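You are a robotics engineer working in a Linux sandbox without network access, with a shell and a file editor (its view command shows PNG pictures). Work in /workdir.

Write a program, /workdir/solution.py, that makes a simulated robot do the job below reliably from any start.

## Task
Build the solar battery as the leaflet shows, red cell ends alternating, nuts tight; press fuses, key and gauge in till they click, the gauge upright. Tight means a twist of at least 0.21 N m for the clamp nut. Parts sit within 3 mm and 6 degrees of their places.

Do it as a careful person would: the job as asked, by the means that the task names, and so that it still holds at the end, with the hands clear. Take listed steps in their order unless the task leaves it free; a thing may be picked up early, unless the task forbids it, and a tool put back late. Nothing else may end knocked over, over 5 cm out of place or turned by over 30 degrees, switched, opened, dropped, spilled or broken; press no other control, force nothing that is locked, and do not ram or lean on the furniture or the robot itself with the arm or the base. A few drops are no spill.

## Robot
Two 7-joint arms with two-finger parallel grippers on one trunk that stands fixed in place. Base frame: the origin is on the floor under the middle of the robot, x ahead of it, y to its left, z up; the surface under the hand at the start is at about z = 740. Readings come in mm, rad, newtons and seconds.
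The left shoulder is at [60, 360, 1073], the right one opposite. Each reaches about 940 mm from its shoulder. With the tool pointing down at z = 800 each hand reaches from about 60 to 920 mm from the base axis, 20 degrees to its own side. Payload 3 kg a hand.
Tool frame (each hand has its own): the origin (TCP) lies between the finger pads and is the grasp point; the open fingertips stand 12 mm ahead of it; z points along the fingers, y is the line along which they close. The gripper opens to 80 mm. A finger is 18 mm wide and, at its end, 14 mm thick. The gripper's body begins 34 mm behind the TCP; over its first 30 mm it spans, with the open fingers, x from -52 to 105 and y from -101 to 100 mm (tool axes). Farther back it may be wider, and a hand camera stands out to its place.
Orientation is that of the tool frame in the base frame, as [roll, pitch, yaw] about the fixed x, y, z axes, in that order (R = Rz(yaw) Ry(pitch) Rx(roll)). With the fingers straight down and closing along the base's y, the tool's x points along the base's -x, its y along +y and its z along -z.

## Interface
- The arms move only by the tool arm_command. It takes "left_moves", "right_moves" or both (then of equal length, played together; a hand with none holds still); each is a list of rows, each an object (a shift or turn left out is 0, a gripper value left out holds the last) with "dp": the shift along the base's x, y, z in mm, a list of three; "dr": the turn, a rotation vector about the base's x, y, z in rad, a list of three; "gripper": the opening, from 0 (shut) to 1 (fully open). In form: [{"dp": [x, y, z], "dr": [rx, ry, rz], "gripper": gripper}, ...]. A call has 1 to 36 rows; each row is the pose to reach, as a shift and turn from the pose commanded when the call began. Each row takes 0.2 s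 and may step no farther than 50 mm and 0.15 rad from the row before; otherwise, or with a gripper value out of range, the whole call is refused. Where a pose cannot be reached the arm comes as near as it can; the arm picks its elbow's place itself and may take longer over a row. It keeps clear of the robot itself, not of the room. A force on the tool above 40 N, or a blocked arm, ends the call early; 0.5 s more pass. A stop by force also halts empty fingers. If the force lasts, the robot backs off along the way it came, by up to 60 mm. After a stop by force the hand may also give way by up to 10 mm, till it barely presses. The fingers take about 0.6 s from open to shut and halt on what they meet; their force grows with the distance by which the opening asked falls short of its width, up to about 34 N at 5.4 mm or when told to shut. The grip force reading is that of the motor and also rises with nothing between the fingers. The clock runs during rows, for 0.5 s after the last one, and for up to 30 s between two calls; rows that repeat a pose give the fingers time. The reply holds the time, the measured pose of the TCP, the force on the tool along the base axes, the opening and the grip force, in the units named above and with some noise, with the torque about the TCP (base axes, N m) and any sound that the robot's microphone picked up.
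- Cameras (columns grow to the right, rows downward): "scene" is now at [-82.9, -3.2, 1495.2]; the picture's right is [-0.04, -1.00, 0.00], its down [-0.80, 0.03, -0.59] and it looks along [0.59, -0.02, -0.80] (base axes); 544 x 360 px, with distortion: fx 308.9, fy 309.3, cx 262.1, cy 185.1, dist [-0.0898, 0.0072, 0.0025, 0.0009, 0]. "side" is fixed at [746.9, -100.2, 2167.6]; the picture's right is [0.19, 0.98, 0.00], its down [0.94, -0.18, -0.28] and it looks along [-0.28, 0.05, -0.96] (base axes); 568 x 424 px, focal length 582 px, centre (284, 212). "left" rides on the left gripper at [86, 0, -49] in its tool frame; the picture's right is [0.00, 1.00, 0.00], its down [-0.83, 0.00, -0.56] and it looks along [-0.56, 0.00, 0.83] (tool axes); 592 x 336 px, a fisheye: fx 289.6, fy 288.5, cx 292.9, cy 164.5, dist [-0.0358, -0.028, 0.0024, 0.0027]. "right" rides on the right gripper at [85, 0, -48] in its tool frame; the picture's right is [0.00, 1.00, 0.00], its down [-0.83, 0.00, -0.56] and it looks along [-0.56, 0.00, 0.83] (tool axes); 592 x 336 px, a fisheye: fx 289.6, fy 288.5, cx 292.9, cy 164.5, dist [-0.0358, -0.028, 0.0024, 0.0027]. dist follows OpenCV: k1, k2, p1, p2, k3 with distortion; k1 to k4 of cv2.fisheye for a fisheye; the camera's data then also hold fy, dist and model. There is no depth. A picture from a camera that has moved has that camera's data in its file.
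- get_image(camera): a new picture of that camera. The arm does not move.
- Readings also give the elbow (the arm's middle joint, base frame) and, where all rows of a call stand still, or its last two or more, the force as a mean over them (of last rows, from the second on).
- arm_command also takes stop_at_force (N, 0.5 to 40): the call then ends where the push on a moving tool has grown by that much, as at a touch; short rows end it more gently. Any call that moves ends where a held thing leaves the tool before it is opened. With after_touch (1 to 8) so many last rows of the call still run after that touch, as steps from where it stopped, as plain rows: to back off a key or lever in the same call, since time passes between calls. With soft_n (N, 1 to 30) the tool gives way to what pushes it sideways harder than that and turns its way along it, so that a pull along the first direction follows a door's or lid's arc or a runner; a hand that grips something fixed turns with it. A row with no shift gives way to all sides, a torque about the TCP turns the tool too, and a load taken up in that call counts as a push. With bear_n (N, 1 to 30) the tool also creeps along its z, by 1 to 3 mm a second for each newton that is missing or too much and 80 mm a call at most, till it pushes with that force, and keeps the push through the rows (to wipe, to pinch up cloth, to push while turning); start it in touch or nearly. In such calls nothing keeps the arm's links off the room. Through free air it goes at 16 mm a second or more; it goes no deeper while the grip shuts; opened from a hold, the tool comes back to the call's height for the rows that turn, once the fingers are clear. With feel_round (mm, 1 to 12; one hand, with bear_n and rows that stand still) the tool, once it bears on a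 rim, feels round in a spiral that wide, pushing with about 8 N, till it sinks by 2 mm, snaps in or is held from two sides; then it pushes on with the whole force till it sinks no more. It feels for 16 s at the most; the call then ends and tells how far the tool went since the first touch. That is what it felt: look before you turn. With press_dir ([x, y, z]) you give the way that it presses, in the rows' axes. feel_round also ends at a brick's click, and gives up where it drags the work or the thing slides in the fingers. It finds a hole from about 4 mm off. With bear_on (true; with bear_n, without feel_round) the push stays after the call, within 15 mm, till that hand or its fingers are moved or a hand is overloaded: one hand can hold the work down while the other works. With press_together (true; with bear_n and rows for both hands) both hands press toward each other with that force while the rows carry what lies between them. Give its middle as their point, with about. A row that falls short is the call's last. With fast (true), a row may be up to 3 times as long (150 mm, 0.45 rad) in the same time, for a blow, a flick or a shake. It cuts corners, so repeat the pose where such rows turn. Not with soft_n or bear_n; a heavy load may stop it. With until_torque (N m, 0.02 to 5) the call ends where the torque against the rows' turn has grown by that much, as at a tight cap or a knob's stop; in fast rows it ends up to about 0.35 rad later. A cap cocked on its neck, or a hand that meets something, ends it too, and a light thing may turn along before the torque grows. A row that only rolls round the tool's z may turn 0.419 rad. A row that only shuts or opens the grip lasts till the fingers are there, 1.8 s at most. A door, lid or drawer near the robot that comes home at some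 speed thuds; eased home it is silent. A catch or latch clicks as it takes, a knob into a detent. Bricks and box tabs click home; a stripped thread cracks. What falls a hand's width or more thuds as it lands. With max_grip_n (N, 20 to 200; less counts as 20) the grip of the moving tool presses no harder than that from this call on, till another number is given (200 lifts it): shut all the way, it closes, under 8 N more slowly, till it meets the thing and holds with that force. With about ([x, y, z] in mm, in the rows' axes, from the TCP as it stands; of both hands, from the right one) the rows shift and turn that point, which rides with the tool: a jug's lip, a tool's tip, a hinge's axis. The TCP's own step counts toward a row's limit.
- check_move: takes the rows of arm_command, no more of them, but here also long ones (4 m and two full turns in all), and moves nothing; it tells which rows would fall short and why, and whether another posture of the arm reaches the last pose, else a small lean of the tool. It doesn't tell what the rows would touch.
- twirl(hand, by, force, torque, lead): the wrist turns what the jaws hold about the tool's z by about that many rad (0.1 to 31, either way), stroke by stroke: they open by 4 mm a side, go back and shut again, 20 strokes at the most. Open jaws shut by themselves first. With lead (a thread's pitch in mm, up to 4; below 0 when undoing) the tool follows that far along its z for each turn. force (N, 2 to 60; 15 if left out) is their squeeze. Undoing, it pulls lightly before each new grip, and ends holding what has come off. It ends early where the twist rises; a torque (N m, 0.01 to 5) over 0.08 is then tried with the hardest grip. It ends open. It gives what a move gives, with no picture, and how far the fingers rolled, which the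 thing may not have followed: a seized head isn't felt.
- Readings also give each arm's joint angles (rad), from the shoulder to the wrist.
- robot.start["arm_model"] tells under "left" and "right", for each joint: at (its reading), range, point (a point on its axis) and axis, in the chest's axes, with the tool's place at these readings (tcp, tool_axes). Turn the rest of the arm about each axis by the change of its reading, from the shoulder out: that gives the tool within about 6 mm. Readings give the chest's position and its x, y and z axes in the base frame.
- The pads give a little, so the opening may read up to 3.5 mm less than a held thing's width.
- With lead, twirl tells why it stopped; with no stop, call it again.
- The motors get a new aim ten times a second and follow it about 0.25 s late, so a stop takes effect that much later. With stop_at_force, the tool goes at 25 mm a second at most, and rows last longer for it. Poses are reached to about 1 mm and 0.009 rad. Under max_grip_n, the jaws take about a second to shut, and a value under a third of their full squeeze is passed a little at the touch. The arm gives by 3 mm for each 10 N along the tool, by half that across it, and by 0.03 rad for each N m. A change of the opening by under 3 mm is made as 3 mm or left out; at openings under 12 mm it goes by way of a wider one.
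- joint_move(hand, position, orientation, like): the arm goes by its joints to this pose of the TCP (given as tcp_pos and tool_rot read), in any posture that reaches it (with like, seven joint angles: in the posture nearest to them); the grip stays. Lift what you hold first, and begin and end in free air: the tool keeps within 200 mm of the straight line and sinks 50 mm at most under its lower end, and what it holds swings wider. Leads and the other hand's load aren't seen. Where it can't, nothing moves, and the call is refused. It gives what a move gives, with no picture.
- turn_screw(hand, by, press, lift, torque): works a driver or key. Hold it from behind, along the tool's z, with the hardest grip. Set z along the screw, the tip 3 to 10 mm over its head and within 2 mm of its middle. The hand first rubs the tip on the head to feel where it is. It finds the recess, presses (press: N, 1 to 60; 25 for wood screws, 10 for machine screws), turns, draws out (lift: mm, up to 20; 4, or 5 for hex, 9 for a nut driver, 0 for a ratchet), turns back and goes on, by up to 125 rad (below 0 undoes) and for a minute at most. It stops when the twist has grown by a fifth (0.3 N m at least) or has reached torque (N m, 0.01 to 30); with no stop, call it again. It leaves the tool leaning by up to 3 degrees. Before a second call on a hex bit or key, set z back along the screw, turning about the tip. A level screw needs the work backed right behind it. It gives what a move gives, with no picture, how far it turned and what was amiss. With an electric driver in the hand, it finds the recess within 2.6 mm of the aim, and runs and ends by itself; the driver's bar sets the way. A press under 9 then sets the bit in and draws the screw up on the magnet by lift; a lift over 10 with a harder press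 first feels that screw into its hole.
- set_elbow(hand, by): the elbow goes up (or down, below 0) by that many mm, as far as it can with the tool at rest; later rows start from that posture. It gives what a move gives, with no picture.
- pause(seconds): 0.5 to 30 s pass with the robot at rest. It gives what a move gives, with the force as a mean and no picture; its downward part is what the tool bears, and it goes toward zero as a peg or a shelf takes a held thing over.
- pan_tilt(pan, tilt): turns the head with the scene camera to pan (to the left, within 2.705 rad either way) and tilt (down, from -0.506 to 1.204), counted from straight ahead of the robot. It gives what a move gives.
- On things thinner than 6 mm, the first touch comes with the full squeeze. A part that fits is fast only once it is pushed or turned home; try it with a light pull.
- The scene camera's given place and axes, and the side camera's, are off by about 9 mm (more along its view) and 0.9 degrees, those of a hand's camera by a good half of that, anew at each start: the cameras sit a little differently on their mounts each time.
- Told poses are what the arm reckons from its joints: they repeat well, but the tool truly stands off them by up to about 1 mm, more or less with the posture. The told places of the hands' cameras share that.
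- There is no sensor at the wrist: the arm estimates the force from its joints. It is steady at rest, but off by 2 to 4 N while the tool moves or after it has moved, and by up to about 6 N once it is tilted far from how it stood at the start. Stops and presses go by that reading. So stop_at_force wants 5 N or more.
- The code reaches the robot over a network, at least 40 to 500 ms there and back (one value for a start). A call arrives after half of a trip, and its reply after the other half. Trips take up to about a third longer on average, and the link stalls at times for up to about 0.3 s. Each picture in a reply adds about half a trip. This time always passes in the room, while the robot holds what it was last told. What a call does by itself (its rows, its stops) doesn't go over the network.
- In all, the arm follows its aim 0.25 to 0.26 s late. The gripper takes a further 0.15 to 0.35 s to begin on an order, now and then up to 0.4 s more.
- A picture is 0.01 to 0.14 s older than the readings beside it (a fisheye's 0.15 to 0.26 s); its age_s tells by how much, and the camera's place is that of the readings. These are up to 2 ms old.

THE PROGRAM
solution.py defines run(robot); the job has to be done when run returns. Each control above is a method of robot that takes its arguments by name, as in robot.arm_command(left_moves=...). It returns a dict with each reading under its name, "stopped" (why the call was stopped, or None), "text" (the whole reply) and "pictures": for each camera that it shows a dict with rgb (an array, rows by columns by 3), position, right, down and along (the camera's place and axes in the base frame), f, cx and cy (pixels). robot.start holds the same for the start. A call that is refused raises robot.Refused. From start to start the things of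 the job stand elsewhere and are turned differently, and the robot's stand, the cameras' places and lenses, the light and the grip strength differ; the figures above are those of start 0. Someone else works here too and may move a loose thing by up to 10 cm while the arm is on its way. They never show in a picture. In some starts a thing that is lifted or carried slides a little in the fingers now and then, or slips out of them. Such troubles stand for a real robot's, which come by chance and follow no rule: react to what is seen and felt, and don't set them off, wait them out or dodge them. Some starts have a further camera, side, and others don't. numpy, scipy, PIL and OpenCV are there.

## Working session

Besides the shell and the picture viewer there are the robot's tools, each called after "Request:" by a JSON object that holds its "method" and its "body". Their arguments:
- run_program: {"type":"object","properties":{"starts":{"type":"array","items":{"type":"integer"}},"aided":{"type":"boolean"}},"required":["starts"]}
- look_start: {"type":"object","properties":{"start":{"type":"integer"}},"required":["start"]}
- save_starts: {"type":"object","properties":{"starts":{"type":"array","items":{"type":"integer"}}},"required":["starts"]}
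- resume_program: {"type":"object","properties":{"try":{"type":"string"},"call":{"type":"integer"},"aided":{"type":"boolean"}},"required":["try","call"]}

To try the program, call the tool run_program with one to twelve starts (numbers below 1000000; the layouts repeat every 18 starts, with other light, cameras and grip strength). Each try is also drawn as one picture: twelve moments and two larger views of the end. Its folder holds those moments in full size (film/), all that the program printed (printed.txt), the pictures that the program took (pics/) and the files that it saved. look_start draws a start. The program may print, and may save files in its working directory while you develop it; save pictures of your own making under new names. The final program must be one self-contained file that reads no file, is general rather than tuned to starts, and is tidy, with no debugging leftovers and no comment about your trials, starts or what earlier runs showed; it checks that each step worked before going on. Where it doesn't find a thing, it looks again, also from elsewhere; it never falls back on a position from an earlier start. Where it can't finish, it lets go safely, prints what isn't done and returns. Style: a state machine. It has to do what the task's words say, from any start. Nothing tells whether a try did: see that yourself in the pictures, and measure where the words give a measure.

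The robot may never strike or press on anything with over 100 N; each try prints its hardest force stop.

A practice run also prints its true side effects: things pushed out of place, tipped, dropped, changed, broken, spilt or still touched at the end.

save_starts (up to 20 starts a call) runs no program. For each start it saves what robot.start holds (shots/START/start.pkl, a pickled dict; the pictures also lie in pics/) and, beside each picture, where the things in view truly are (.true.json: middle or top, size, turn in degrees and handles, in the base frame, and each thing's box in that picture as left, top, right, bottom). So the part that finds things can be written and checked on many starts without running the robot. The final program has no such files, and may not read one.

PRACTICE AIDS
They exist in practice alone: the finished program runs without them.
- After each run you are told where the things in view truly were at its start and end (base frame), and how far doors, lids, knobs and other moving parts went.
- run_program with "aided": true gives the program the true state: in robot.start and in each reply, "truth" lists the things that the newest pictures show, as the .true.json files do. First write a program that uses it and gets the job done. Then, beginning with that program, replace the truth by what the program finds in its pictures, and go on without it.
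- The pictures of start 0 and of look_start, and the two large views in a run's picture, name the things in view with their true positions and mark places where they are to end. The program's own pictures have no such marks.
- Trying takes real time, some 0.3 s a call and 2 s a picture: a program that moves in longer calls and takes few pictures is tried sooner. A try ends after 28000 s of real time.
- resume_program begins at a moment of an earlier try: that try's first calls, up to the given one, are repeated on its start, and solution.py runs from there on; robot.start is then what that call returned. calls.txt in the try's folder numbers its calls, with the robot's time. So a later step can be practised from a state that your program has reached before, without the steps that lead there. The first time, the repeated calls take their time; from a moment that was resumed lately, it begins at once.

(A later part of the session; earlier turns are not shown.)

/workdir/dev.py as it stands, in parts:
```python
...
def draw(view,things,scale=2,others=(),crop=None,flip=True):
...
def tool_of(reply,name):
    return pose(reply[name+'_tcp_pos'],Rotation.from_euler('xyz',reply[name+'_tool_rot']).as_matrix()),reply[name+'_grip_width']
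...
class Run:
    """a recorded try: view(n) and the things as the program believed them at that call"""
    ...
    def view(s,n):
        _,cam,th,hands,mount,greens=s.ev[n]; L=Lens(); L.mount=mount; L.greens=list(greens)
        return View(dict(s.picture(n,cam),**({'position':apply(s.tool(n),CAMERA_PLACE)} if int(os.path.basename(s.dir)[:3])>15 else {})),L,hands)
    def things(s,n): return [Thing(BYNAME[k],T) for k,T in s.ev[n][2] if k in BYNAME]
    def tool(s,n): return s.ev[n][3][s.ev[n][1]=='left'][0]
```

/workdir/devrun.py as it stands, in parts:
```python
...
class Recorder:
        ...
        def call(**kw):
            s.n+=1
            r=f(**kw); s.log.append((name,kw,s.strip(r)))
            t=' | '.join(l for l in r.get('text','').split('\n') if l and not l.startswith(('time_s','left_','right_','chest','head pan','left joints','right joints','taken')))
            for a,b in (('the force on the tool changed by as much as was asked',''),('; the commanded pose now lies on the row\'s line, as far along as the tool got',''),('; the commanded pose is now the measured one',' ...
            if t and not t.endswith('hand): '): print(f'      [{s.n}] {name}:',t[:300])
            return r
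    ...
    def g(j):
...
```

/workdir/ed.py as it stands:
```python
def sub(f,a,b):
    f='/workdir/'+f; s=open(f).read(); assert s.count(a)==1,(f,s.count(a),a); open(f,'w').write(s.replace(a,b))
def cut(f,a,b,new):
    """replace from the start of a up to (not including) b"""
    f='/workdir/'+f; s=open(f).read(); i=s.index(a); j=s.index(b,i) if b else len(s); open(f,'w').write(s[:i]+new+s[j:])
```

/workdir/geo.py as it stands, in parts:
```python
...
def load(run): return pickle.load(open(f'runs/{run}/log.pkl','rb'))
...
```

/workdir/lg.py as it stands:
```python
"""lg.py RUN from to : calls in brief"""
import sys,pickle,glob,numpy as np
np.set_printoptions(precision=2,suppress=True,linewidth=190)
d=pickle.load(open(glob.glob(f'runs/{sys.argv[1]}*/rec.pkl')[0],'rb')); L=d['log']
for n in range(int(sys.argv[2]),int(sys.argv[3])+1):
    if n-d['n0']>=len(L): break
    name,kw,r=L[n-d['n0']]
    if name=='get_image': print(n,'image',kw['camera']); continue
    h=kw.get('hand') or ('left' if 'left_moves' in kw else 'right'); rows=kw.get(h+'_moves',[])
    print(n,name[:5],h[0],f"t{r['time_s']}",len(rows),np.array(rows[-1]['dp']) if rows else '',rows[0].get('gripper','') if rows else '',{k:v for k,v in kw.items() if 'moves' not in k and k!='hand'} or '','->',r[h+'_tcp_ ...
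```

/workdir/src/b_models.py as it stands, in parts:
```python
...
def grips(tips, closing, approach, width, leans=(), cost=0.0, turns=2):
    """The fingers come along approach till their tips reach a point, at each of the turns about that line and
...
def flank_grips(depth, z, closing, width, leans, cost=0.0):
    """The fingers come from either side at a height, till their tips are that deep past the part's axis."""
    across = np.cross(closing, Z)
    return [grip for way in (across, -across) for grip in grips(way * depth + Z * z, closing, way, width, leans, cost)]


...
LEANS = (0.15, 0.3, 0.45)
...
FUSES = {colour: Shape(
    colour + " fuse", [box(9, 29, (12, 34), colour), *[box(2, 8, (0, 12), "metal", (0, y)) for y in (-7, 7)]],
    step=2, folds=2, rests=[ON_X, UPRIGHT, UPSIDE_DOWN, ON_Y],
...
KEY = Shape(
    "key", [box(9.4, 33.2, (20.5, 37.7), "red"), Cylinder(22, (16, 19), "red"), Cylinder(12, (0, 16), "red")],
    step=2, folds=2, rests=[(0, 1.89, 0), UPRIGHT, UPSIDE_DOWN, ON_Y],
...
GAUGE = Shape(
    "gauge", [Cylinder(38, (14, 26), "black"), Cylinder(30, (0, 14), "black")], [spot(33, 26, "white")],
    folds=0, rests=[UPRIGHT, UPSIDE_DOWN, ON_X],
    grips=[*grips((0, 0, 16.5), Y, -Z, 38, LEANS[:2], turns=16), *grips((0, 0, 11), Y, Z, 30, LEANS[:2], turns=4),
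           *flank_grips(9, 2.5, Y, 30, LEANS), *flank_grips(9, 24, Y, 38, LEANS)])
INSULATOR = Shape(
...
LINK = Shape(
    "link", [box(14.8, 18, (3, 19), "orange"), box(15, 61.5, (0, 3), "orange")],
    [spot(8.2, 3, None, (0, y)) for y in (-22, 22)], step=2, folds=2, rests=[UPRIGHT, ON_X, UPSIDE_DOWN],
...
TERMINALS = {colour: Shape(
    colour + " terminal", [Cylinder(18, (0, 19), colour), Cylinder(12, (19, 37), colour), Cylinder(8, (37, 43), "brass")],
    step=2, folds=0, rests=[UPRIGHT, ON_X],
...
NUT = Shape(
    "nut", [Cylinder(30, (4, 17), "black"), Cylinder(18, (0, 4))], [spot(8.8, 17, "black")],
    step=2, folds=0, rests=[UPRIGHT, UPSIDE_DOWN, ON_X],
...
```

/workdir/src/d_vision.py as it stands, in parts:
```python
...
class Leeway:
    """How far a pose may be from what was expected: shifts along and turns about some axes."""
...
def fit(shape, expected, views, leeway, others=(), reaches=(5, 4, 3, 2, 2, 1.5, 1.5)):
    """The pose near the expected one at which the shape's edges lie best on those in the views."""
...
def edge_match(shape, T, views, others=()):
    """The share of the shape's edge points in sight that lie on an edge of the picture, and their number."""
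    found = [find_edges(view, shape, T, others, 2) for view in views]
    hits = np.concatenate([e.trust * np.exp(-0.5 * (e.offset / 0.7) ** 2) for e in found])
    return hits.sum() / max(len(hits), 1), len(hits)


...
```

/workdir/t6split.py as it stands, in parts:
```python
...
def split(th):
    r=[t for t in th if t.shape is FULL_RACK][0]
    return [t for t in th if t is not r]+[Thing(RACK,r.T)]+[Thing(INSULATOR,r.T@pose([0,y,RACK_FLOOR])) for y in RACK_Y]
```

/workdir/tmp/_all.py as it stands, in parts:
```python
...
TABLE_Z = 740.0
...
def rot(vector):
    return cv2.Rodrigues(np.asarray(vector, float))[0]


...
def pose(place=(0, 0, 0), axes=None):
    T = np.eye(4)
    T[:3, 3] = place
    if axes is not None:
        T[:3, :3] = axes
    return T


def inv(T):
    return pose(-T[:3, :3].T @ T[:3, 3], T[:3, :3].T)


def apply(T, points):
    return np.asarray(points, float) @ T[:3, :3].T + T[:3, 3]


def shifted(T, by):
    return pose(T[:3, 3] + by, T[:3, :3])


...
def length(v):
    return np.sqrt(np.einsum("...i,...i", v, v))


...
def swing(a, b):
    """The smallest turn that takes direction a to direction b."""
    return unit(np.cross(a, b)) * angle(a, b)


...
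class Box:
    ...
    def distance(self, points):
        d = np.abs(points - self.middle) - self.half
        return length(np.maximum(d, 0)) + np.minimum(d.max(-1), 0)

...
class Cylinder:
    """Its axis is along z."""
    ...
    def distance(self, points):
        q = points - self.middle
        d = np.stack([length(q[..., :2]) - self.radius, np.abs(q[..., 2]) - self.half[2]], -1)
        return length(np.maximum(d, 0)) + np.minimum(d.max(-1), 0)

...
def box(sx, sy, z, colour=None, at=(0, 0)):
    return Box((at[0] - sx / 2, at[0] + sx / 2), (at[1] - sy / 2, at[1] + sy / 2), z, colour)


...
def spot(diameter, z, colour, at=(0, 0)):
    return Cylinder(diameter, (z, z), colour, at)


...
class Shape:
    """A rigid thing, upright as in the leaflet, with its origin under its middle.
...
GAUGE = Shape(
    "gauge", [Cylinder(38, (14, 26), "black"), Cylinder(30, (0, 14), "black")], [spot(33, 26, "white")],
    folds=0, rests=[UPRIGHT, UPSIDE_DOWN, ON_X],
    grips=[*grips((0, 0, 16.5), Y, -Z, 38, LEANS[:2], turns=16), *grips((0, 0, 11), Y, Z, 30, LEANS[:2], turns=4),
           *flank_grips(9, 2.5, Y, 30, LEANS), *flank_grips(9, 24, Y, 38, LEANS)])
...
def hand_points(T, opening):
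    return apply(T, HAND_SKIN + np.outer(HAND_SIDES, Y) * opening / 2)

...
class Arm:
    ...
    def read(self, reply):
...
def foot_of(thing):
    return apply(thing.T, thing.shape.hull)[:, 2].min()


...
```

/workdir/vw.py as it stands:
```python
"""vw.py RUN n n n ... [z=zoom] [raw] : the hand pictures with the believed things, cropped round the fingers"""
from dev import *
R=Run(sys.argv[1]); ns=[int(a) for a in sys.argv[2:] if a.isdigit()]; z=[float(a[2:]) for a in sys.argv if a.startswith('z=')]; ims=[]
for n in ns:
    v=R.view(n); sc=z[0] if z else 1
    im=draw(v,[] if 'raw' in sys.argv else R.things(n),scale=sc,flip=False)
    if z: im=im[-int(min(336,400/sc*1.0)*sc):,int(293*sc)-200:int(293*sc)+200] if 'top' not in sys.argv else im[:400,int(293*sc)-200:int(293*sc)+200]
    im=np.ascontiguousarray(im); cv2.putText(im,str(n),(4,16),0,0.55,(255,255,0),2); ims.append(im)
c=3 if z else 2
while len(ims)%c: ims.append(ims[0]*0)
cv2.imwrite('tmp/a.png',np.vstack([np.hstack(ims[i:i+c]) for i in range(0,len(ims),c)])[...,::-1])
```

```bash
cd /workdir && export OMP_NUM_THREADS=1; python3 lg.py 016_start20 87 91 r; python3 lg.py 016_start20 108 110 r; python3 lg.py 016_start20 123 125 r; python3 vw.py 016_start20 86 88 105 107
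```

```text
87 arm_c r t196.4 3 [ -0.16   0.52 -70.41]   -> [426.4, -48.4, 794.6] [-3.138, -0.3, -0.745] F [-0.4, -2.0, -1.5] w 34.3 0.1 
88 image right
89 arm_c r t198.3 2 [-0.31 -0.17 -7.43]   -> [426.1, -49.2, 787.9] [3.135, -0.298, -0.742] F [-0.8, -1.3, -1.6] w 34.3 0.1 
90 arm_c r t200.9 9 [ -0.01   0.63 -32.73]  {'stop_at_force': 8} -> [425.8, -47.3, 759.0] [3.142, -0.305, -0.744] F [-0.8, 1.1, 0.7] w 34.3 0.1 stopped in row 9 (ri
91 arm_c r t203.8 10 [  0.     0.   175.01]   -> [425.5, -47.7, 934.0] [3.142, -0.305, -0.744] F [0.0, -0.2, 0.4] w 34.3 0.0 
108 arm_c r t253.6 2 [ 0.66  1.3  -8.19]   -> [426.3, -47.4, 787.2] [3.142, -0.442, -0.74] F [0.2, -1.7, -0.2] w 34.3 0.0 
109 arm_c r t255.2 9 [ -0.64  -0.8  -31.59]  {'stop_at_force': 8} -> [426.2, -47.2, 780.2] [-3.14, -0.442, -0.74] F [0.9, 0.1, -0.1] w 34.3 0.1 stopped in row 4 (ri
110 arm_c r t257.8 9 [  0.     0.   154.33]   -> [426.0, -47.0, 933.9] [-3.142, -0.44, -0.74] F [-0.9, -0.4, -1.5] w 34.3 0.1 
123 arm_c r t293.4 2 [-0.31 -0.01 -8.08]   -> [426.2, -48.5, 786.9] [-3.138, -0.435, -0.738] F [0.7, -0.4, -1.1] w 34.3 0.1 
124 arm_c r t295.0 8 [ -0.61   0.19 -31.28]  {'stop_at_force': 8} -> [425.5, -47.5, 779.7] [-3.134, -0.431, -0.742] F [-0.4, -0.9, -1.5] w 34.3 0.1 stopped in row 4 (ri
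125 arm_c r t297.7 9 [  0.     0.   154.96]   -> [425.3, -48.2, 934.7] [-3.138, -0.429, -0.74] F [1.6, 0.0, -1.0] w 34.3 0.1 
```

View /workdir/tmp/a.png

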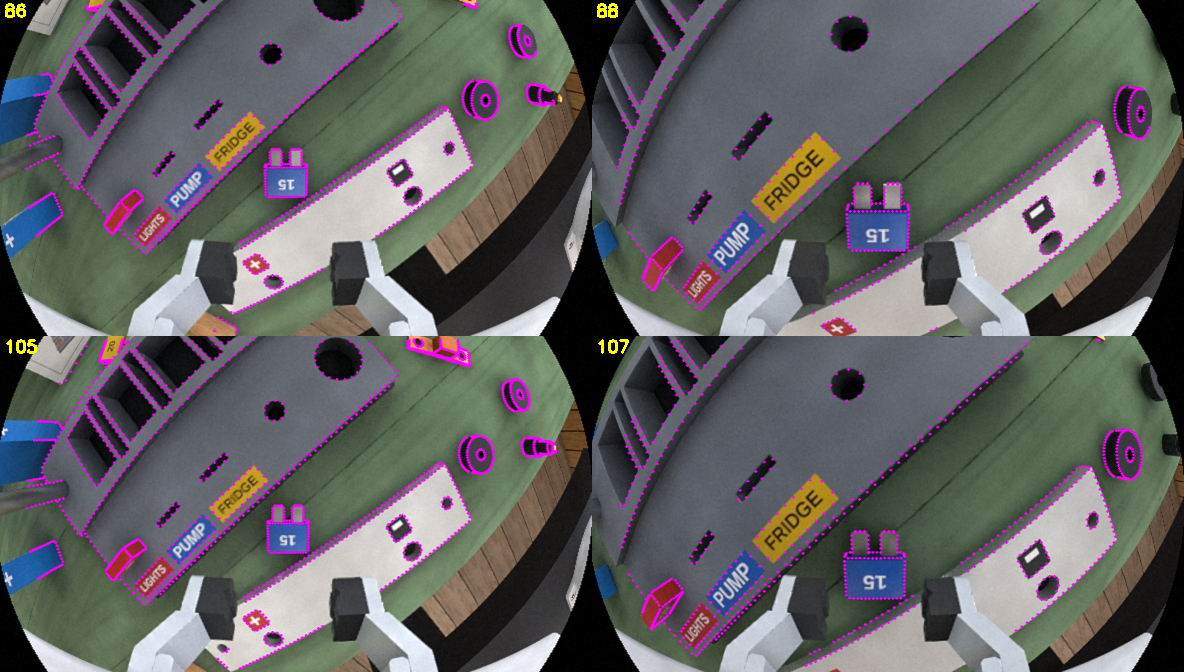

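```bash
cd /workdir && export OMP_NUM_THREADS=1; cat > t14.py <<'E'
"""t14.py RUN viewcall call..: what is nearest to the hand at these calls"""
from dev import *
R=Run(sys.argv[1]); th=R.things(int(sys.argv[2])); cam=R.ev[int(sys.argv[2])][1]
for n in map(int,sys.argv[3:]):
    T,w=tool_of(R.log[n-R.n0][2],cam); print(n,R.log[n-R.n0][2]['stopped'])
    P=hand_points(T,w)
    out=[]
    for t in th:
        d=t.shape.distance(apply(inv(t.T),P)); k=d.argmin()
        if d[k]<8: out.append((round(d[k],1),t.shape.name,'tool',apply(inv(T),P[k]).round(1),'thing',apply(inv(t.T),P[k]).round(1)))
    for o in sorted(out,key=lambda o:o[0]): print('   ',*o)
    print('    table',round(P[:,2].min()-TABLE_Z,1))
E
python3 t14.py 016_start20 88 90; python3 t14.py 016_start20 107 109 124;  python3 - <<'E'
import pickle
d=pickle.load(open('/workdir/runs/016_start20/rec.pkl','rb'))
print(d['log'][109][2]['text'])
E
```

```text
90 stopped in row 9 (right hand): the force on the tool changed by as much as was asked; the commanded pose now lies on the row's line, as far along as the tool got
    1.9 blue fuse tool [-1.7 17.1 12. ] thing [-3.  16.4 15.1]
    2.2 case tool [  8.5 -30.2  12. ] thing [-115.2   17.2    9.8]
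    4.6 pressure plate tool [-9.  30.4  3. ] thing [ 31.4 -17.9  13.4]
    6.2 red fuse tool [  4.3 -96.5 -40.5] thing [ -4.8 -18.6  38.7]
    table 5.0
109 stopped in row 4 (right hand): the force on the tool changed by as much as was asked; the commanded pose now lies on the row's line, as far along as the tool got
    1.3 case tool [  8.5 -30.2  12. ] thing [-114.    16.7   32.7]
    table 25.7
124 stopped in row 4 (right hand): the force on the tool changed by as much as was asked; the commanded pose now lies on the row's line, as far along as the tool got
    1.8 case tool [  8.5 -30.1  12. ] thing [-114.8   16.5   32.3]
    table 25.0
time_s: 255.2
left_tcp_pos: [419.8, 439.8, 1080.8]
left_tool_rot: [3.134, 0.007, 3.14]
left_contact_force: [-0.5, 1.8, 1.6]
left_torque: [-0.1, -0.05, -0.14]
left_grip_width: 39.4
left_grip_force: 0.1
left_joint angles: [-0.079, -0.578, -0.126, 2.602, -0.082, 1.107, -0.15]
left_elbow: [-45.0, 362.0, 1381.8]
right_tcp_pos: [426.2, -47.2, 780.2]
right_tool_rot: [-3.14, -0.442, -0.74]
right_contact_force: [0.9, 0.1, -0.1]
right_torque: [0.13, 0.04, 0.18]
right_grip_width: 34.3
right_grip_force: 0.1
right_joint angles: [0.759, 0.431, 0.0, 2.351, -0.977, 0.539, -0.745]
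right_elbow: [210.3, -216.8, 1326.1]
right joints allow a turn about the tool's z of: [4.189, -2.967]
chest position: [0.0, -0.2, 1073.0]
chest axes: [[1.0, 0.0, 0.0], [0.0, 1.0, 0.0], [0.0, 0.0, 1.0]]
head pan, tilt: [0.019, 0.888]
stopped in row 4 (right hand): the force on the tool changed by as much as was asked; the commanded pose now lies on the row's line, as far along as the tool got
```

```bash
cd /workdir && grep -v '^\.\.\.\.' runs/016_start23/printed.txt | cut -c1-170 > tmp/p.txt; grep -n -E "^@|^[a-z ]+: " tmp/p.txt | cut -c1-160; awk '/^@.*gauge/{c++} c==1' tmp/p.txt | head -30
```

```text
2:@42 red fuse at [460. -65. 744.] right w29 p[-9.  0. 12.] z[1. 0. 0.] > w29 p[ 0.  0. 36.] z[-0.15 -0.   -0.99] to [490. 247. 760.] yaw 0.0 cpu 31
5:red fuse: the red fuse is not where it was
7:@54 red fuse at [ 438. -125.  745.] right w29 p[-10.  -0.  12.] z[0.99 0.   0.15] > w29 p[ 0.  0. 35.] z[ 0.  0. -1.] to [490. 247. 760.] yaw 0.0 cpu 33
26:@92 blue fuse at [ 410. -287.  744.] right w29 p[-11.   0.  17.] z[0.96 0.   0.3 ] > w9 p[ 0.  0. 30.] z[ 0.  0. -1.] to [490. 201. 760.] yaw -1.6 cpu 36
47:@132 yellow fuse at [681. 184. 745.] left w29 p[-9.  0. 12.] z[1. 0. 0.] > w29 p[ 0.  0. 36.] z[-0.15 -0.   -0.99] to [490. 155. 760.] yaw 0.0 cpu 39
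66:@168 key at [370. -58. 750.] right w34 p[-8.  0. 23.] z[0.95 0.   0.31] > w9 p[ 0.  0. 34.] z[ 0.  0. -1.] to [490. 103. 756.] yaw -1.6 cpu 42
84:@205 gauge at [ 368. -217.  753.] right w38 p[ 0.  0. 28.] z[ 0.  0. -1.] to [490.  49. 758.] yaw 2.4 cpu 44
98:gauge: it does not sit in its place
100:@239 gauge at [489.  50. 771.] left w38 p[ 0.  0. 28.] z[ 0.  0. -1.] to [490.  49. 758.] yaw -2.4 cpu 49
103:gauge: the left hand met something on its way to the gauge
105:@253 gauge at [490.  50. 771.] left w38 p[-0.  0. 30.] z[ 0.06 -0.14 -0.99] to [490.  49. 758.] yaw -1.2 cpu 51
118:gauge: it does not go in
122:@289 gauge at [ 421. -100.  752.] left w38 p[ 0.  0. 28.] z[ 0.  0. -1.] to [490.  49. 758.] yaw -1.2 cpu 54
134:gauge: it does not go in
137:@317 gauge at [ 420. -100.  753.] left w38 p[ 0.  0. 28.] z[ 0.  0. -1.] to [490.  49. 758.] yaw -0.8 cpu 57
149:gauge: it does not go in
152:@345 gauge at [ 420. -100.  753.] right w38 p[ 0.  0. 28.] z[ 0.  0. -1.] to [490.  49. 758.] yaw 2.0 cpu 59
164:gauge: it does not go in
167:@374 gauge at [420. -99. 753.] left w38 p[ 0.  0. 28.] z[ 0.  0. -1.] to [490.  49. 758.] yaw 0.8 cpu 62
179:gauge: it does not go in
182:@405 gauge at [ 420. -100.  753.] left w38 p[ 0.  0. 28.] z[ 0.  0. -1.] to [490.  49. 758.] yaw 0.0 cpu 64
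188:gauge: the left arm was stopped: stopped in row 10 (left hand): the held thing left the tool; the commanded pose is now the measured one
189:not done: gauge, insulating plate, insulating plate, insulating plate, cell, cell, cell, cell, link, link, link, red terminal, black terminal, pressure plat
@205 gauge at [ 368. -217.  753.] right w38 p[ 0.  0. 28.] z[ 0.  0. -1.] to [490.  49. 758.] yaw 2.4 cpu 44
    sight 210 [-0.4  1.4 -1.3] [-0. -0. -4.] 0.78 
    sight 212 [ 0.   0.3 -0.1] [ 0.  -0.1  3. ] 0.72 
    sight 215 [ 0.1 -0.   0.1] [ 0.2 -0.1 10.2] 0.63 
    in hand 217 [-0.  0. -0.] slid [-0.  -1.3] 0.6 1.27 0.56 0.11 
    in hand 220 [-0.  0. -0.] slid [-0.2 -1.9] -0.6 1.95 0.55 0.06 
    case [0.62 0.77 0.44] 0.73 525
    in hand 222 [0.1 0.1 0. ] slid [ 0.  -1.2] 1.0 1.19 0.56 0.16 
    case [0.57 0.64 0.37] 0.71 882
    sunk [-0.17  0.7  -0.09] [-1.2  3.1 -0.6]
      [225] arm_command: heard: snap
    pressed [-0.37  0.7  -1.49] [-5.2 -2.1  8.6]
    case [0.84 0.6  0.25] 0.63 710
    check [ 0.06  0.31 -0.16] [-0.5 -1.9 -5. ] 0.74
gauge: it does not sit in its place
    FOUND gauge [489.  50. 771.] up [-0.02 -0.01  1.  ] 0.88
```

```bash
cd /workdir && export OMP_NUM_THREADS=1; sed -n 100,135p tmp/p.txt; python3 lg.py 016_start23 243 247;  python3 lg.py 016_start23 260 276
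```

```text
@239 gauge at [489.  50. 771.] left w38 p[ 0.  0. 28.] z[ 0.  0. -1.] to [490.  49. 758.] yaw -2.4 cpu 49
    sight 242 [-1.2 -0.8 -2.7] [ 0.2 -0.2  0.2] 0.81 
    sight 244 [-0.1  0.  -0.1] [ 0.4 -0.2  3.8] 0.73 
gauge: the left hand met something on its way to the gauge
    FOUND gauge [490.  50. 771.] up [-0.    0.03  1.  ] 0.88
@253 gauge at [490.  50. 771.] left w38 p[-0.  0. 30.] z[ 0.06 -0.14 -0.99] to [490.  49. 758.] yaw -1.2 cpu 51
    sight 255 [-0.1 -1.1 -1.4] [ 0.   0.1 -1.7] 0.81 
    sight 257 [-0.   0.2  0.6] [ 0.5  0.3 -1.1] 0.78 
    sight 260 [-0.1  0.5  0.8] [0.1 0.1 1.8] 0.68 
    in hand 262 [-0.2  0.1 -0. ] slid [-0.7 -0.1] -1.5 0.7 0.62 0.03 
      [263] arm_command: heard: pop
    in hand 265 [-0.1 -0.3 -0. ] slid [-2.2  1.1] -8.5 2.8 0.41 0.1 
    case [ 1.47  0.11 -0.69] 0.25 305
    in hand 267 [ 0.  -0.2  0. ] slid [-2.1  2.2] -8.6 3.24 0.45 0.1 
    case [0.73 0.   0.03] 0.24 506
    sunk [ 0.37 -0.71 17.07] [ 0.1  0.1 -0.6]
      [270] arm_command: the left went: [0.0, 5.2, -0.7]
    felt [ 0.77  4.19 16.47] [ 0.8 -1.9  3.8]
gauge: it does not go in
    in hand 275 [0.1 0.1 0. ] slid [0.  0.2] 0.5 0.24 0.46 0.05 
    sight 282 [0. 0. 0.] [0. 0. 0.] 0.54 NOT
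    FOUND gauge [ 421. -100.  752.] up [-0.01  0.02  1.  ] 0.81
@289 gauge at [ 421. -100.  752.] left w38 p[ 0.  0. 28.] z[ 0.  0. -1.] to [490.  49. 758.] yaw -1.2 cpu 54
    sight 291 [ 0.9 -0.  -1.3] [ 0.   0.1 -1.1] 0.78 
    sight 293 [ 0.2 -0.  -0.4] [-0.1  0.  -4.1] 0.69 
    sight 296 [-0.2  0.2  0.5] [-0.1 -0.5 -0.3] 0.59 
    in hand 298 [ 0.1 -0.   0. ] slid [-0.  -1.6] 0.1 1.62 0.51 0.21 
    in hand 301 [-0.1  0.1 -0. ] slid [-0.2 -1.7] -0.1 1.76 0.51 0.2 
    case [ 1.37  0.04 -0.31] 0.28 339
    in hand 303 [-0.   0.1  0. ] slid [-0.1 -1.9] -0.2 1.88 0.51 0.21 
    case [ 0.61 -0.12  0.06] 0.25 556
    sunk [ 0.41 -0.23 12.37] [ 0.7  0.8 -0.4]
      [306] arm_command: the left went: [2.9, 4.2, -0.2]
    felt [ 3.31  3.97 12.17] [-2.7 -5.1  4.2]
gauge: it does not go in
    in hand 310 [-0.2 -0.1 -0. ] slid [-0.  -1.6] 0.9 1.57 0.5 0.21 
243 arm_c l t437.4 3 [ -1.17  -0.87 -72.11]   -> [488.3, 48.8, 824.5]  F [-0.3, 1.3, 0.3] w 55.5 0.1 
244 image left
245 arm_c l t438.8 2 [-0.18 -0.03 -8.4 ]   -> [488.1, 48.8, 816.7]  F [0.2, 2.0, 0.1] w 55.5 0.0 
246 arm_c l t441.3 9 [  0.02  -0.03 -32.6 ]  {'stop_at_force': 8} -> [488.5, 49.2, 785.0]  F [-0.2, 0.5, -0.3] w 55.5 0.0 stopped in row 9 (le
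247 arm_c l t443.8 9 [  0.     0.   147.82]   -> [488.3, 49.6, 933.0]  F [-0.7, 0.6, -1.4] w 55.5 0.1 
260 image left
261 arm_c l t465.8 3 [0. 0. 0.] 0.0  -> [489.4, 48.5, 786.6]  F [-1.3, 1.0, 0.5] w 36.6 37.3 
262 image left
263 arm_c l t467.9 6 [  0.   0. 110.]   -> [489.2, 49.0, 896.5]  F [1.1, 1.6, -0.3] w 36.6 36.9 
264 arm_c l t469.8 6 [  0.53   0.26 -25.71]   -> [489.8, 49.0, 870.8]  F [-0.4, 0.8, 0.3] w 36.6 36.3 
265 image left
266 arm_c l t471.5 4 [ -0.01   1.25 -52.68]   -> [489.8, 50.4, 818.4]  F [0.5, 0.2, -0.5] w 36.6 36.2 
267 image left
268 arm_c l t472.9 2 [ -0.07  -0.39 -11.67]   -> [490.3, 49.5, 806.7]  F [1.0, 1.0, -0.3] w 36.6 36.9 
269 arm_c l t474.4 15 [ -0.57   0.51 -27.97]  {'stop_at_force': 7} -> [490.1, 49.3, 803.8]  F [0.1, 0.1, -0.6] w 36.6 37.4 stopped in row 4 (le
270 arm_c l t491.6 3 [0. 0. 0.]  {'bear_n': 10, 'press_dir': [0, 0, -1], 'feel_round': 5} -> [490.5, 54.2, 803.2]  F [-0.9, -0.9, 6.5] w 36.6 36.7 
271 arm_c l t492.6 2 [0.   0.   1.49]   -> [490.5, 54.2, 803.2]  F [0.8, -1.9, 3.8] w 36.6 37.0 
272 arm_c l t495.1 9 [  0.     0.   145.55]   -> [490.2, 54.6, 947.8]  F [1.4, 0.5, -0.9] w 36.6 36.5 
273 arm_c r t497.0 5 [  -0.6  -112.23   -0.8 ]   -> [419.1, -470.2, 1079.7]  F [-0.8, -0.6, -2.6] w 56.4 0.0 
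274 arm_c l t500.3 13 [ -69.95 -154.33 -109.09]   -> [420.9, -99.4, 838.5]  F [-0.6, 1.3, 0.0] w 36.6 37.1 
275 image left
276 arm_c l t501.8 3 [ -0.61  -0.43 -39.78]   -> [419.9, -100.0, 799.0]  F [-0.9, 0.8, 0.4] w 36.6 36.8 
```

```bash
cd /workdir && export OMP_NUM_THREADS=1; python3 vw.py 016_start23 210 212 215 228 230 258 z=2 raw
```

```text
Traceback (most recent call last):
  File "/workdir/vw.py", line 5, in <module>
    v=R.view(n); sc=z[0] if z else 1
  File "/workdir/dev.py", line 68, in view
    _,cam,th,hands,mount,greens=s.ev[n]; L=Lens(); L.mount=mount; L.greens=list(greens)
                                ~~~~^^^
KeyError: 258
```

View /workdir/tmp/a.png

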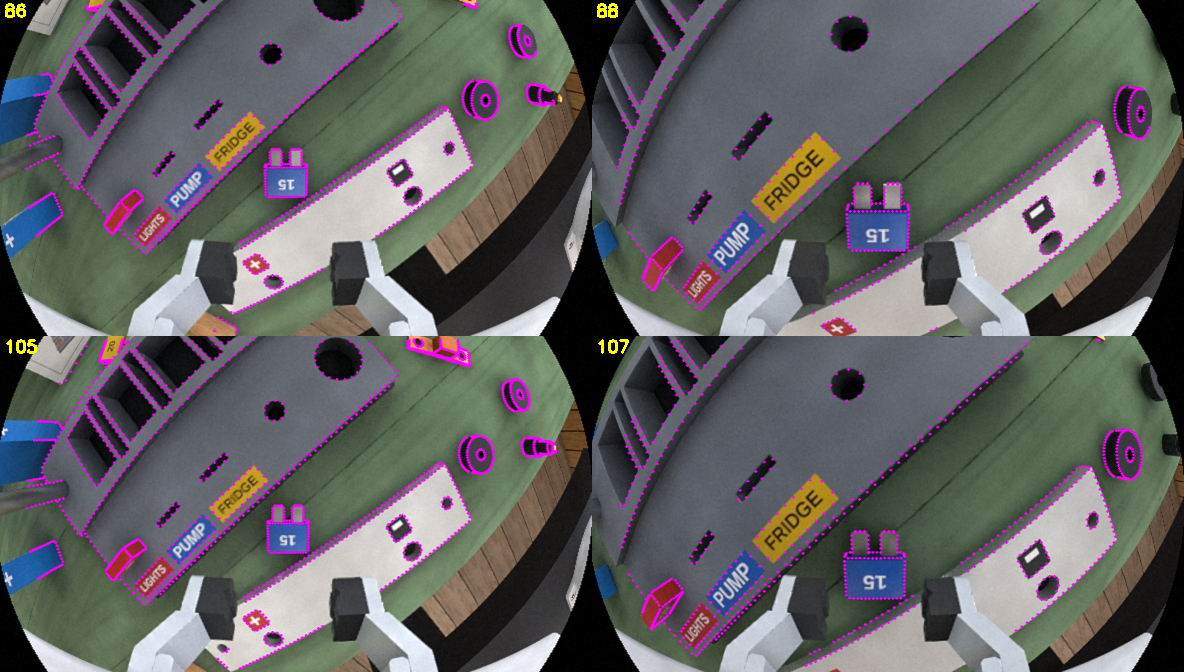

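```bash
cd /workdir && export OMP_NUM_THREADS=1; cat crop.py dims.py; python3 - <<'E'
from dev import *
R=Run('016_start23'); ims=[]
for n in (210,212,215,217,228,230):
    v=R.view(n); g=[t for t in R.things(n) if t.shape is GAUGE]
    ims.append(draw(v,g,4,crop=(g[0].middle,190),flip=False))
cv2.imwrite('tmp/a.png',np.vstack([np.hstack(ims[:3]),np.hstack(ims[3:])])[...,::-1])
E
```

```text
"""crop.py NAME RUN:n ... [z=4] [raw] : crops round the believed thing"""
from dev import *
name=sys.argv[1]; z=[float(a[2:]) for a in sys.argv if a.startswith('z=')] or [4]; ims=[]; Rs={}
for a in sys.argv[2:]:
    if ':' not in a: continue
    r,n=a.split(':'); R=Rs.setdefault(r,Run(r)); v=R.view(int(n))
    t=min((t for t in R.things(int(n)) if t.shape.name==name),key=lambda t:length(t.middle-v.eye))
    t.T=fit(t.shape,t.T,[v],Leeway((1,1,1),(.01,.01,.02)))
    im=draw(v,[] if 'raw' in sys.argv else [t],scale=z[0],crop=(t.middle,200),flip=True); cv2.putText(im,a,(4,16),0,0.55,(255,255,0),2); ims.append(im)
while len(ims)%3: ims.append(ims[0]*0)
cv2.imwrite('tmp/a.png',np.vstack([np.hstack(ims[i:i+3]) for i in range(0,len(ims),3)])[...,::-1])
from dev import *
Rs={}
def group(name,r,ns,idx=None):
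    R=Rs.setdefault(r,None) or Run(r); Rs[r]=R; vs=[R.view(n) for n in ns]; th=R.things(ns[-1])
    t=min((t for t in th if t.shape.name==name),key=lambda t:length(t.middle-vs[-1].eye))
    return dict(views=vs,T=t.T,others=[o for o in th if o is not t and length(o.middle-t.middle)<250])
def tune(mk,p,groups,steps=(1,0.5,0.25)):
    def score(p):
        s=mk(**p); tot=0
        for g in groups:
            T=fit(s,g['T'],g['views'],Leeway((3,3,3),(.05,.05,.05)),g['others'],(3,2,1.5)); m,c=edge_match(s,T,g['views'],g['others']); tot+=m; g['Tn']=T
        return tot/len(groups)
    best=score(p); print(best)
    for st in steps:
        for _ in range(2):
            for k in p:
                for d in (st,-st):
                    q=dict(p); q[k]+=d; s=score(q)
                    if s>best+1e-3: best,p=s,q; break
        score(p)
        for g in groups: g['T']=g['Tn']
        print(round(best,3),p)
    for g in groups: print(g['T'][:3,3],g['T'][:3,2])
    return p
if __name__=='__main__':
    if sys.argv[1]=='key':
        G=[group('key','010',[178,180,183]),group('key','010',[186]),group('key','010',[189,191,193]),group('key','010',[200]),group('key','010',[214]),group('key','010',[227,229,237,240])]
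        tune(lambda t,w,a,b,D,c,e,d:Shape('key',[box(t,w,(a,b),'red'),Cylinder(D,(c,e),'red'),Cylinder(d,(0,c),'red')],step=2),dict(t=9,w=34,a=20,b=37,D=22,c=16,e=19,d=12),G)
    if sys.argv[1]=='gauge':
        G=[group('gauge','010',[217,219,222]),group('gauge','010',[225]),group('gauge','010',[240])]
        tune(lambda D,a,b,d,f:Shape('gauge',[Cylinder(D,(a,b),'black'),Cylinder(d,(0,a),'black')],[spot(f,b,'white')]),dict(D=38,a=14,b=26,d=30,f=33),G)
        G=[group('red terminal','011',[507,509,512])]
        tune(lambda D,a,d,b,e,c:Shape('t',[Cylinder(D,(0,a),'red'),Cylinder(d,(a,b),'red'),Cylinder(e,(b,c),'red')],step=2),dict(D=18,a=17.5,d=12,b=35,e=8,c=43),G)
        G=[group('link','011',[463,465,468]),group('link','011',[486,488,491]),group('link','011',[471]),group('link','011',[494]),group('link','011',[441,443,446])]
        tune(lambda x,y,h,w,l,t,o:Shape('t',[box(x,y,(t,h),'orange'),box(w,l,(0,t),'orange')],[spot(o,t,None,(0,q)) for q in(-22,22)],step=2),dict(x=14,y=18,h=19,w=15,l=62,t=3,o=8.2),G)
```

View /workdir/tmp/a.png

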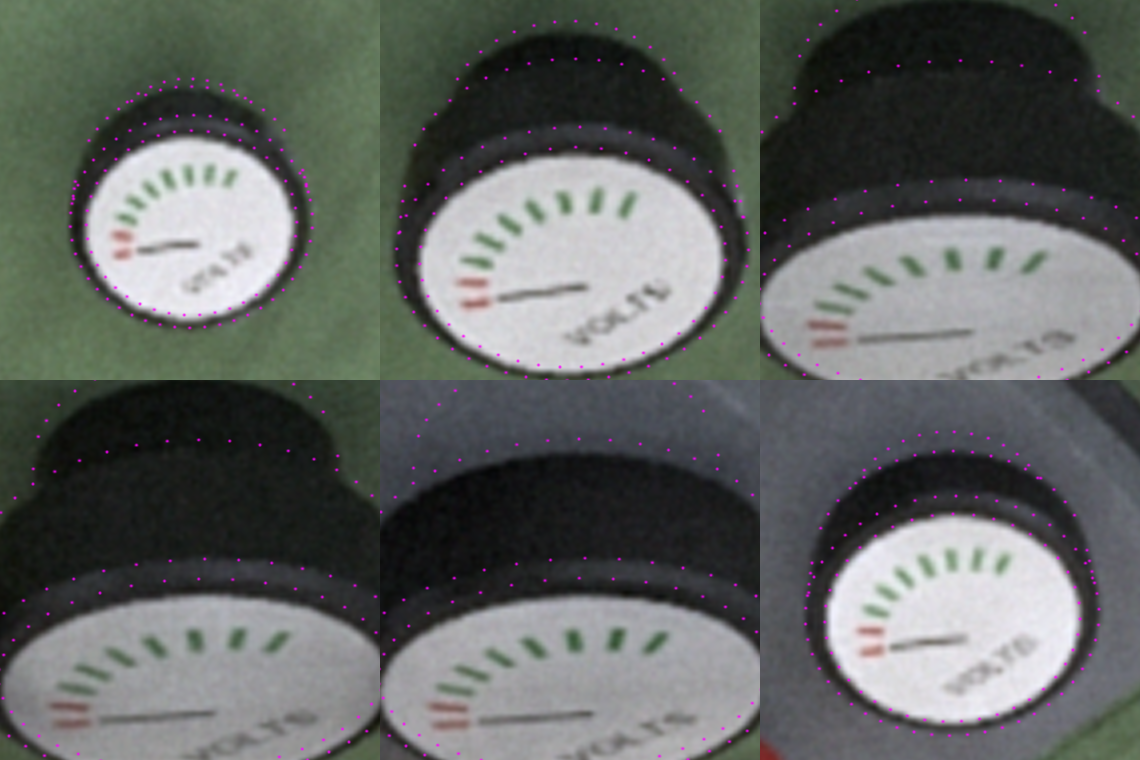

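```bash
cd /workdir && export OMP_NUM_THREADS=1; cat > dims2.py <<'E'
"""tunes model sizes on the grasp views (part on the table) of a batch"""
from dev import *
import re
def groups(prefix,name,most=10,skip=0):
    out=[]
    for d in sorted(glob.glob(f'runs/{prefix}*')):
        R=None; lines=open(d+'/printed.txt').read().split('\n'); c=0
        for i,l in enumerate(lines):
            if re.match(r'@\d+ .*'+name+' at',l) and all(x.startswith('    sight') and 'NOT' not in x for x in lines[i+1:i+4]):
                c+=1
                if c!=1+skip: continue
                ns=[int(x.split()[1]) for x in lines[i+1:i+4]]; R=R or Run(os.path.basename(d)); th=R.things(ns[-1])
                t=min((t for t in th if t.shape.name.endswith(name)),key=lambda t:length(t.middle-R.tool(ns[-1])[:3,3]))
                if foot_of(t)<TABLE_Z+3: out.append(dict(views=[R.view(n) for n in ns],T=t.T,others=[o for o in th if o is not t and length(o.middle-t.middle)<150],id=(d[-2:],ns),shape=t.shape))
    return out[:most]
def tune(mk,p,G,steps=(1,0.5,0.25),rest=None,lee=Leeway((3,3,0.4),(.004,.004,.05))):
    def score(p):
        s=mk(**p); tot=0
        for g in G:
            T=g['T']
            if rest is not None:
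                r=rest(p); up=T[2,:3]
                T=T@pose(axes=rot(swing(r[2],up))) if 0 else T
            T=shifted(T,Z*(TABLE_Z-apply(T,s.hull)[:,2].min()))
            T=fit(s,T,g['views'],lee,g['others'],(4,2,1.5)); tot+=np.mean([edge_match(s,T,[v],g['others'])[0] for v in g['views']]); g['Tn']=T
        return tot/len(G)
    best=score(p); print(len(G),round(best,3),p,flush=True)
    for st in steps:
        for _ in range(2):
            ch=0
            for k in p:
                for d in (st,-st):
                    q=dict(p); q[k]+=d; s=score(q)
                    if s>best+1e-3: best,p,ch=s,q,1; break
            if not ch: break
        score(p)
        for g in G: g['T']=g['Tn']
        print(round(best,3),p,flush=True)
    print('feet',np.round([apply(g['T'],mk(**p).hull)[:,2].min()-TABLE_Z for g in G],1),'up',np.round([g['T'][2,2] for g in G],2))
    return p
if __name__=='__main__':
  for w in sys.argv[1:]:
    print(w)
    if w=='gauge': tune(lambda D,a,b,d,f,h:Shape('g',[Cylinder(D,(a,b),'black'),Cylinder(d,(0,a),'black'),Cylinder(f,(b,h),'white')]),dict(D=38,a=14,b=26,d=30,f=33,h=27.5),groups('016','gauge'))
    if w=='terminal': tune(lambda D,a,d,b,e,c:Shape('t',[Cylinder(D,(0,a),'red'),Cylinder(d,(a,b),'red'),Cylinder(e,(b,c),'red')],step=2),dict(D=18,a=19,d=12,b=37,e=8,c=43),groups('016','red terminal'))
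    if w=='key': tune(lambda t,w,a,b,D,c,e,d:Shape('key',[box(t,w,(a,b),'red'),Cylinder(D,(c,e),'red'),Cylinder(d,(0,c),'red')],step=2),dict(t=9.4,w=33.2,a=20.5,b=37.7,D=22,c=16,e=19,d=12),groups('016','key'),lee=Leeway((3,3,0.4),(.05,.05,.05)))
    if w=='fuse': tune(lambda t,w,a,b,u,v,y:Shape('f',[box(t,w,(a,b),'red'),*[box(u,v,(0,a),'metal',(0,s*y)) for s in(-1,1)]],step=2),dict(t=9,w=29,a=12,b=34,u=2,v=8,y=7),groups('016','yellow fuse'))
    if w=='link': tune(lambda x,y,h,w,l,t,o:Shape('t',[box(x,y,(t,h),'orange'),box(w,l,(0,t),'orange')],[spot(o,t,None,(0,q)) for q in(-22,22)],step=2),dict(x=14.8,y=18,h=19,w=15,l=61.5,t=3,o=8.2),groups('016','link'))
    if w=='nut': tune(lambda D,a,b,d,o:Shape('t',[Cylinder(D,(a,b),'black'),Cylinder(d,(0,a))],[spot(o,b,'black')],step=2),dict(D=30,a=4,b=17,d=18,o=8.8),groups('016','nut'))
E
(python3 dims2.py gauge terminal nut > tmp/o1 2>&1 & python3 dims2.py key fuse link > tmp/o2 2>&1; wait); cat tmp/o1 tmp/o2
```

```text
gauge
10 0.414 {'D': 38, 'a': 14, 'b': 26, 'd': 30, 'f': 33, 'h': 27.5}
0.559 {'D': 37, 'a': 14, 'b': 26, 'd': 28, 'f': 32, 'h': 26.5}
0.718 {'D': 37.5, 'a': 14.5, 'b': 25.0, 'd': 27.5, 'f': 32, 'h': 26.5}
0.733 {'D': 37.75, 'a': 14.5, 'b': 25.0, 'd': 27.5, 'f': 32.25, 'h': 26.5}
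feet [ 0.2  0.1  0.  -0.3  0.5 -0.1  0.1 -0.1  0.2  0.1] up [1. 1. 1. 1. 1. 1. 1. 1. 1. 1.]
terminal
10 0.588 {'D': 18, 'a': 19, 'd': 12, 'b': 37, 'e': 8, 'c': 43}
0.621 {'D': 18, 'a': 19, 'd': 12, 'b': 36, 'e': 8, 'c': 42}
0.67 {'D': 17.5, 'a': 20.0, 'd': 12, 'b': 36.5, 'e': 8, 'c': 42}
0.686 {'D': 17.25, 'a': 19.75, 'd': 12, 'b': 36.5, 'e': 8, 'c': 42}
feet [ 0.  -0.1 -0.2  0.1 -0.2  0.1 -0.2 -0.3  0.1  0.2] up [1. 1. 1. 1. 1. 1. 1. 1. 1. 1.]
nut
9 0.575 {'D': 30, 'a': 4, 'b': 17, 'd': 18, 'o': 8.8}
0.652 {'D': 30, 'a': 5, 'b': 16, 'd': 18, 'o': 8.8}
0.711 {'D': 30, 'a': 5.5, 'b': 17.0, 'd': 17.5, 'o': 8.3}
0.714 {'D': 29.75, 'a': 5.5, 'b': 17.0, 'd': 17.25, 'o': 8.3}
feet [-0.   0.2  0.  -0.2  0.1  0.4  0.1  0.4  0. ] up [1. 1. 1. 1. 1. 1. 1. 1. 1.]
key
10 0.538 {'t': 9.4, 'w': 33.2, 'a': 20.5, 'b': 37.7, 'D': 22, 'c': 16, 'e': 19, 'd': 12}
0.551 {'t': 8.4, 'w': 33.2, 'a': 20.5, 'b': 37.7, 'D': 22, 'c': 16, 'e': 19, 'd': 12}
0.579 {'t': 8.4, 'w': 32.7, 'a': 20.0, 'b': 37.2, 'D': 22, 'c': 15.5, 'e': 19, 'd': 12}
0.587 {'t': 8.4, 'w': 32.7, 'a': 20.0, 'b': 37.45, 'D': 22, 'c': 15.25, 'e': 19, 'd': 12}
feet [ 0.   0.   0.1  0.   0.2 -0.  -0.1  0.   0.  -0. ] up [-0.33 -0.27 -0.31 -0.26 -0.32 -0.28 -0.32 -0.31 -0.33 -0.33]
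fuse
10 0.646 {'t': 9, 'w': 29, 'a': 12, 'b': 34, 'u': 2, 'v': 8, 'y': 7}
0.674 {'t': 9, 'w': 29, 'a': 13, 'b': 34, 'u': 1, 'v': 8, 'y': 7}
0.698 {'t': 8.5, 'w': 29, 'a': 12.5, 'b': 34, 'u': 0.5, 'v': 8, 'y': 7}
0.722 {'t': 8.75, 'w': 28.75, 'a': 12.5, 'b': 34, 'u': 0.5, 'v': 8.25, 'y': 7}
feet [ 0.3  0.2  0.1 -0.   0.1  0.7  0.   0.3 -0.2  0.6] up [ 0.   -0.   -0.   -0.01 -0.   -0.01 -0.   -0.01 -0.   -0.  ]
link
9 0.668 {'x': 14.8, 'y': 18, 'h': 19, 'w': 15, 'l': 61.5, 't': 3, 'o': 8.2}
0.677 {'x': 14.8, 'y': 17, 'h': 19, 'w': 14, 'l': 61.5, 't': 3, 'o': 8.2}
0.708 {'x': 14.8, 'y': 17.5, 'h': 18.5, 'w': 14.5, 'l': 61.5, 't': 3, 'o': 8.2}
0.71 {'x': 14.8, 'y': 17.75, 'h': 18.5, 'w': 14.5, 'l': 61.5, 't': 3, 'o': 8.2}
feet [-0.  -0.2 -0.1  0.2 -0.1  0.  -0.1 -0.   0.2] up [1. 1. 1. 1. 1. 1. 1. 1. 1.]
```

```bash
cd /workdir && export OMP_NUM_THREADS=1; python3 - <<'E'
from ed import *
f='src/b_models.py'
sub(f,'[box(9, 29, (12, 34), colour), *[box(2, 8, (0, 12), "metal", (0, y)) for y in (-7, 7)]]','[box(8.8, 28.8, (12.5, 34), colour), *[box(1, 8.2, (0, 12.5), "metal", (0, y)) for y in (-7, 7)]]')
sub(f,'[box(9.4, 33.2, (20.5, 37.7), "red"), Cylinder(22, (16, 19), "red"), Cylinder(12, (0, 16), "red")]','[box(8.6, 32.8, (20, 37.5), "red"), Cylinder(22, (15.5, 19), "red"), Cylinder(12, (0, 15.5), "red")]')
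sub(f,'[Cylinder(38, (14, 26), "black"), Cylinder(30, (0, 14), "black")], [spot(33, 26, "white")],','[Cylinder(37.8, (14.3, 25), "black"), Cylinder(27.6, (0, 14.3), "black"), Cylinder(32.2, (25, 26.5), "white")],')
sub(f,'''*grips((0, 0, 11), Y, Z, 30, LEANS[:2], turns=4),
           *flank_grips(9, 2.5, Y, 30, LEANS)''','''*grips((0, 0, 11), Y, Z, 28, LEANS[:2], turns=4),
           *flank_grips(9, 2.5, Y, 28, LEANS)''')
sub(f,'[box(14.8, 18, (3, 19), "orange"), box(15, 61.5, (0, 3), "orange")]','[box(14.8, 17.8, (3, 18.5), "orange"), box(14.6, 61.5, (0, 3), "orange")]')
sub(f,'[Cylinder(18, (0, 19), colour), Cylinder(12, (19, 37), colour), Cylinder(8, (37, 43), "brass")]','[Cylinder(17.4, (0, 20), colour), Cylinder(12, (20, 36.5), colour), Cylinder(8, (36.5, 42), "brass")]')
sub(f,'[Cylinder(30, (4, 17), "black"), Cylinder(18, (0, 4))], [spot(8.8, 17, "black")]','[Cylinder(29.8, (5.5, 17), "black"), Cylinder(17.5, (0, 5.5))], [spot(8.3, 17, "black")]')
E
grep -v '^\.\.\.\.' runs/016_start26/printed.txt | cut -c1-170 | awk '/^@.*key/{c++} c==1||c==2' | head -36; python3 crop.py key 016_start26:182 016_start26:186 016_start26:188 016_start26:190 016_start21:$(grep -A1 "^@.* key" runs/016_start21/printed.txt | tail -1 | awk '{print $2+5}') 016_start29:$(grep -A1 "^@.* key" runs/016_start29/printed.txt | tail -1 | awk '{print $2+2}') z=4 2>&1 | tail -1
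```

```text
@170 key at [453. -30. 750.] right w34 p[-7.  0. 20.] z[0.95 0.   0.31] > w9 p[ 0.  0. 34.] z[ 0.  0. -1.] to [490. 104. 756.] yaw -1.6 cpu 33
    sight 176 [0.1 0.1 1.4] [ 0.  -0.  -1.5] 0.7 
    sight 178 [-0.4 -0.2 -0.7] [ 0.   0.  -0.1] 0.68 
    sight 181 [-0.4 -0.1 -0.7] [-0.1 -0.  -0.2] 0.64 
    in hand 183 [-0.   0.1 -0. ] slid [-0.8  1.4] -5.8 1.63 0.57 0.08 
    in hand 186 [-0.   0.2 -0. ] slid [-0.7  0.3] -8.9 1.71 0.6 0.1 
    sight 188 [-0.4 -0.7 -0.8] [-1.3  0.3 -3. ] 0.61 
    sight 190 [-1.5 -0.3  2.5] [-0.6 -1.  -2.7] 0.64 
key: the left hand met something on its way to the key
    in hand 196 [-0.1  0.  -0. ] slid [-0.5  1.3] -5.7 1.39 0.58 0.1 
    sight 203 [0. 0. 0.] [0. 0. 0.] 0.31 NOT
    FOUND key [627. -98. 750.] up [-0.95 -0.   -0.31] 0.69
@211 key at [627. -98. 750.] right w34 p[-8.  0. 23.] z[0.95 0.   0.31] > w9 p[ 0.  0. 34.] z[ 0.  0. -1.] to [490. 104. 756.] yaw -1.6 cpu 38
    sight 215 [ 0.7 -0.1 -1.7] [-0.   0.2  1.3] 0.7 
    sight 217 [ 0.4  0.2 -0.1] [0.2 0.5 0.3] 0.72 
    sight 220 [-0.6  0.1  1. ] [ 0.2  0.9 -0.3] 0.69 
    in hand 222 [-0.2  0.1 -0. ] slid [ 0.1 -0.9] -0.9 1.02 0.6 0.18 
    in hand 225 [-0.  0. -0.] slid [-1.9  0.8] -1.9 2.04 0.65 0.04 
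    sight 228 [ 1.4 -0.9 -0.6] [0.7 0.4 0.3] 0.78 
    sight 230 [-0.4 -0.4 -0.7] [1.3 1.7 0.2] 0.79 
    sight 233 [-0. -0.  0.] [ 0.1  0.1 -0.6] 0.75 
    in hand 237 [-0.  0.  0.] slid [-0.   0.2] -0.7 0.25 0.68 0.01 
    in hand 243 [-0.1  0.1 -0. ] slid [-0.  0.] -0.6 0.15 0.66 0.01 
    case [ 0.39 -0.18 -0.  ] 0.8 378
    in hand 245 [-0.1  0.  -0. ] slid [-0.1  0.1] -1.3 0.33 0.64 0.05 
    case [ 0.29 -0.17  0.29] 0.79 693
    sunk [-0.04 -0.08  2.61] [-1.3  0.7  2.9]
      [248] arm_command: heard: snap
    pressed [0.16 0.42 1.31] [-0.8  3.3  6.4]
    case [ 0.16 -0.1   0.48] 0.77 613
    check [-0.04 -0.16  0.26] [1.2 0.5 0.8] 0.66
@253 gauge at [ 326. -209.  753.] left w38 p[ 0.  0. 28.] z[ 0.  0. -1.] to [490.  50. 758.] yaw 0.8 cpu 40
    sight 256 [-1.1 -0.6 -2.5] [ 0.2 -0.2  1. ] 0.82 
    sight 258 [ 0.1 -0.   0.4] [ 0.2 -0.2  0.9] 0.76 
    sight 261 [0.1 0.  0.2] [ 0.3 -0.4  1. ] 0.61 
    in hand 263 [-0.  -0.1  0. ] slid [-0.1 -1.1] 0.1 1.1 0.46 0.2 
KeyError: 182
```

```bash
cd /workdir && export OMP_NUM_THREADS=1; python3 t14.py 016_start26 190 192; python3 crop.py key 016_start26:181 016_start26:186 016_start26:188 016_start26:190 016_start26:233 016_start26:237 z=3 2>&1 | tail -1
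```

```text
192 stopped in row 8 (left hand): the force on the tool changed by as much as was asked; the commanded pose now lies on the row's line, as far along as the tool got
    4.0 key tool [-8.5  9.6 12. ] thing [ 8.3 -7.7 34.3]
    table 347.9
```

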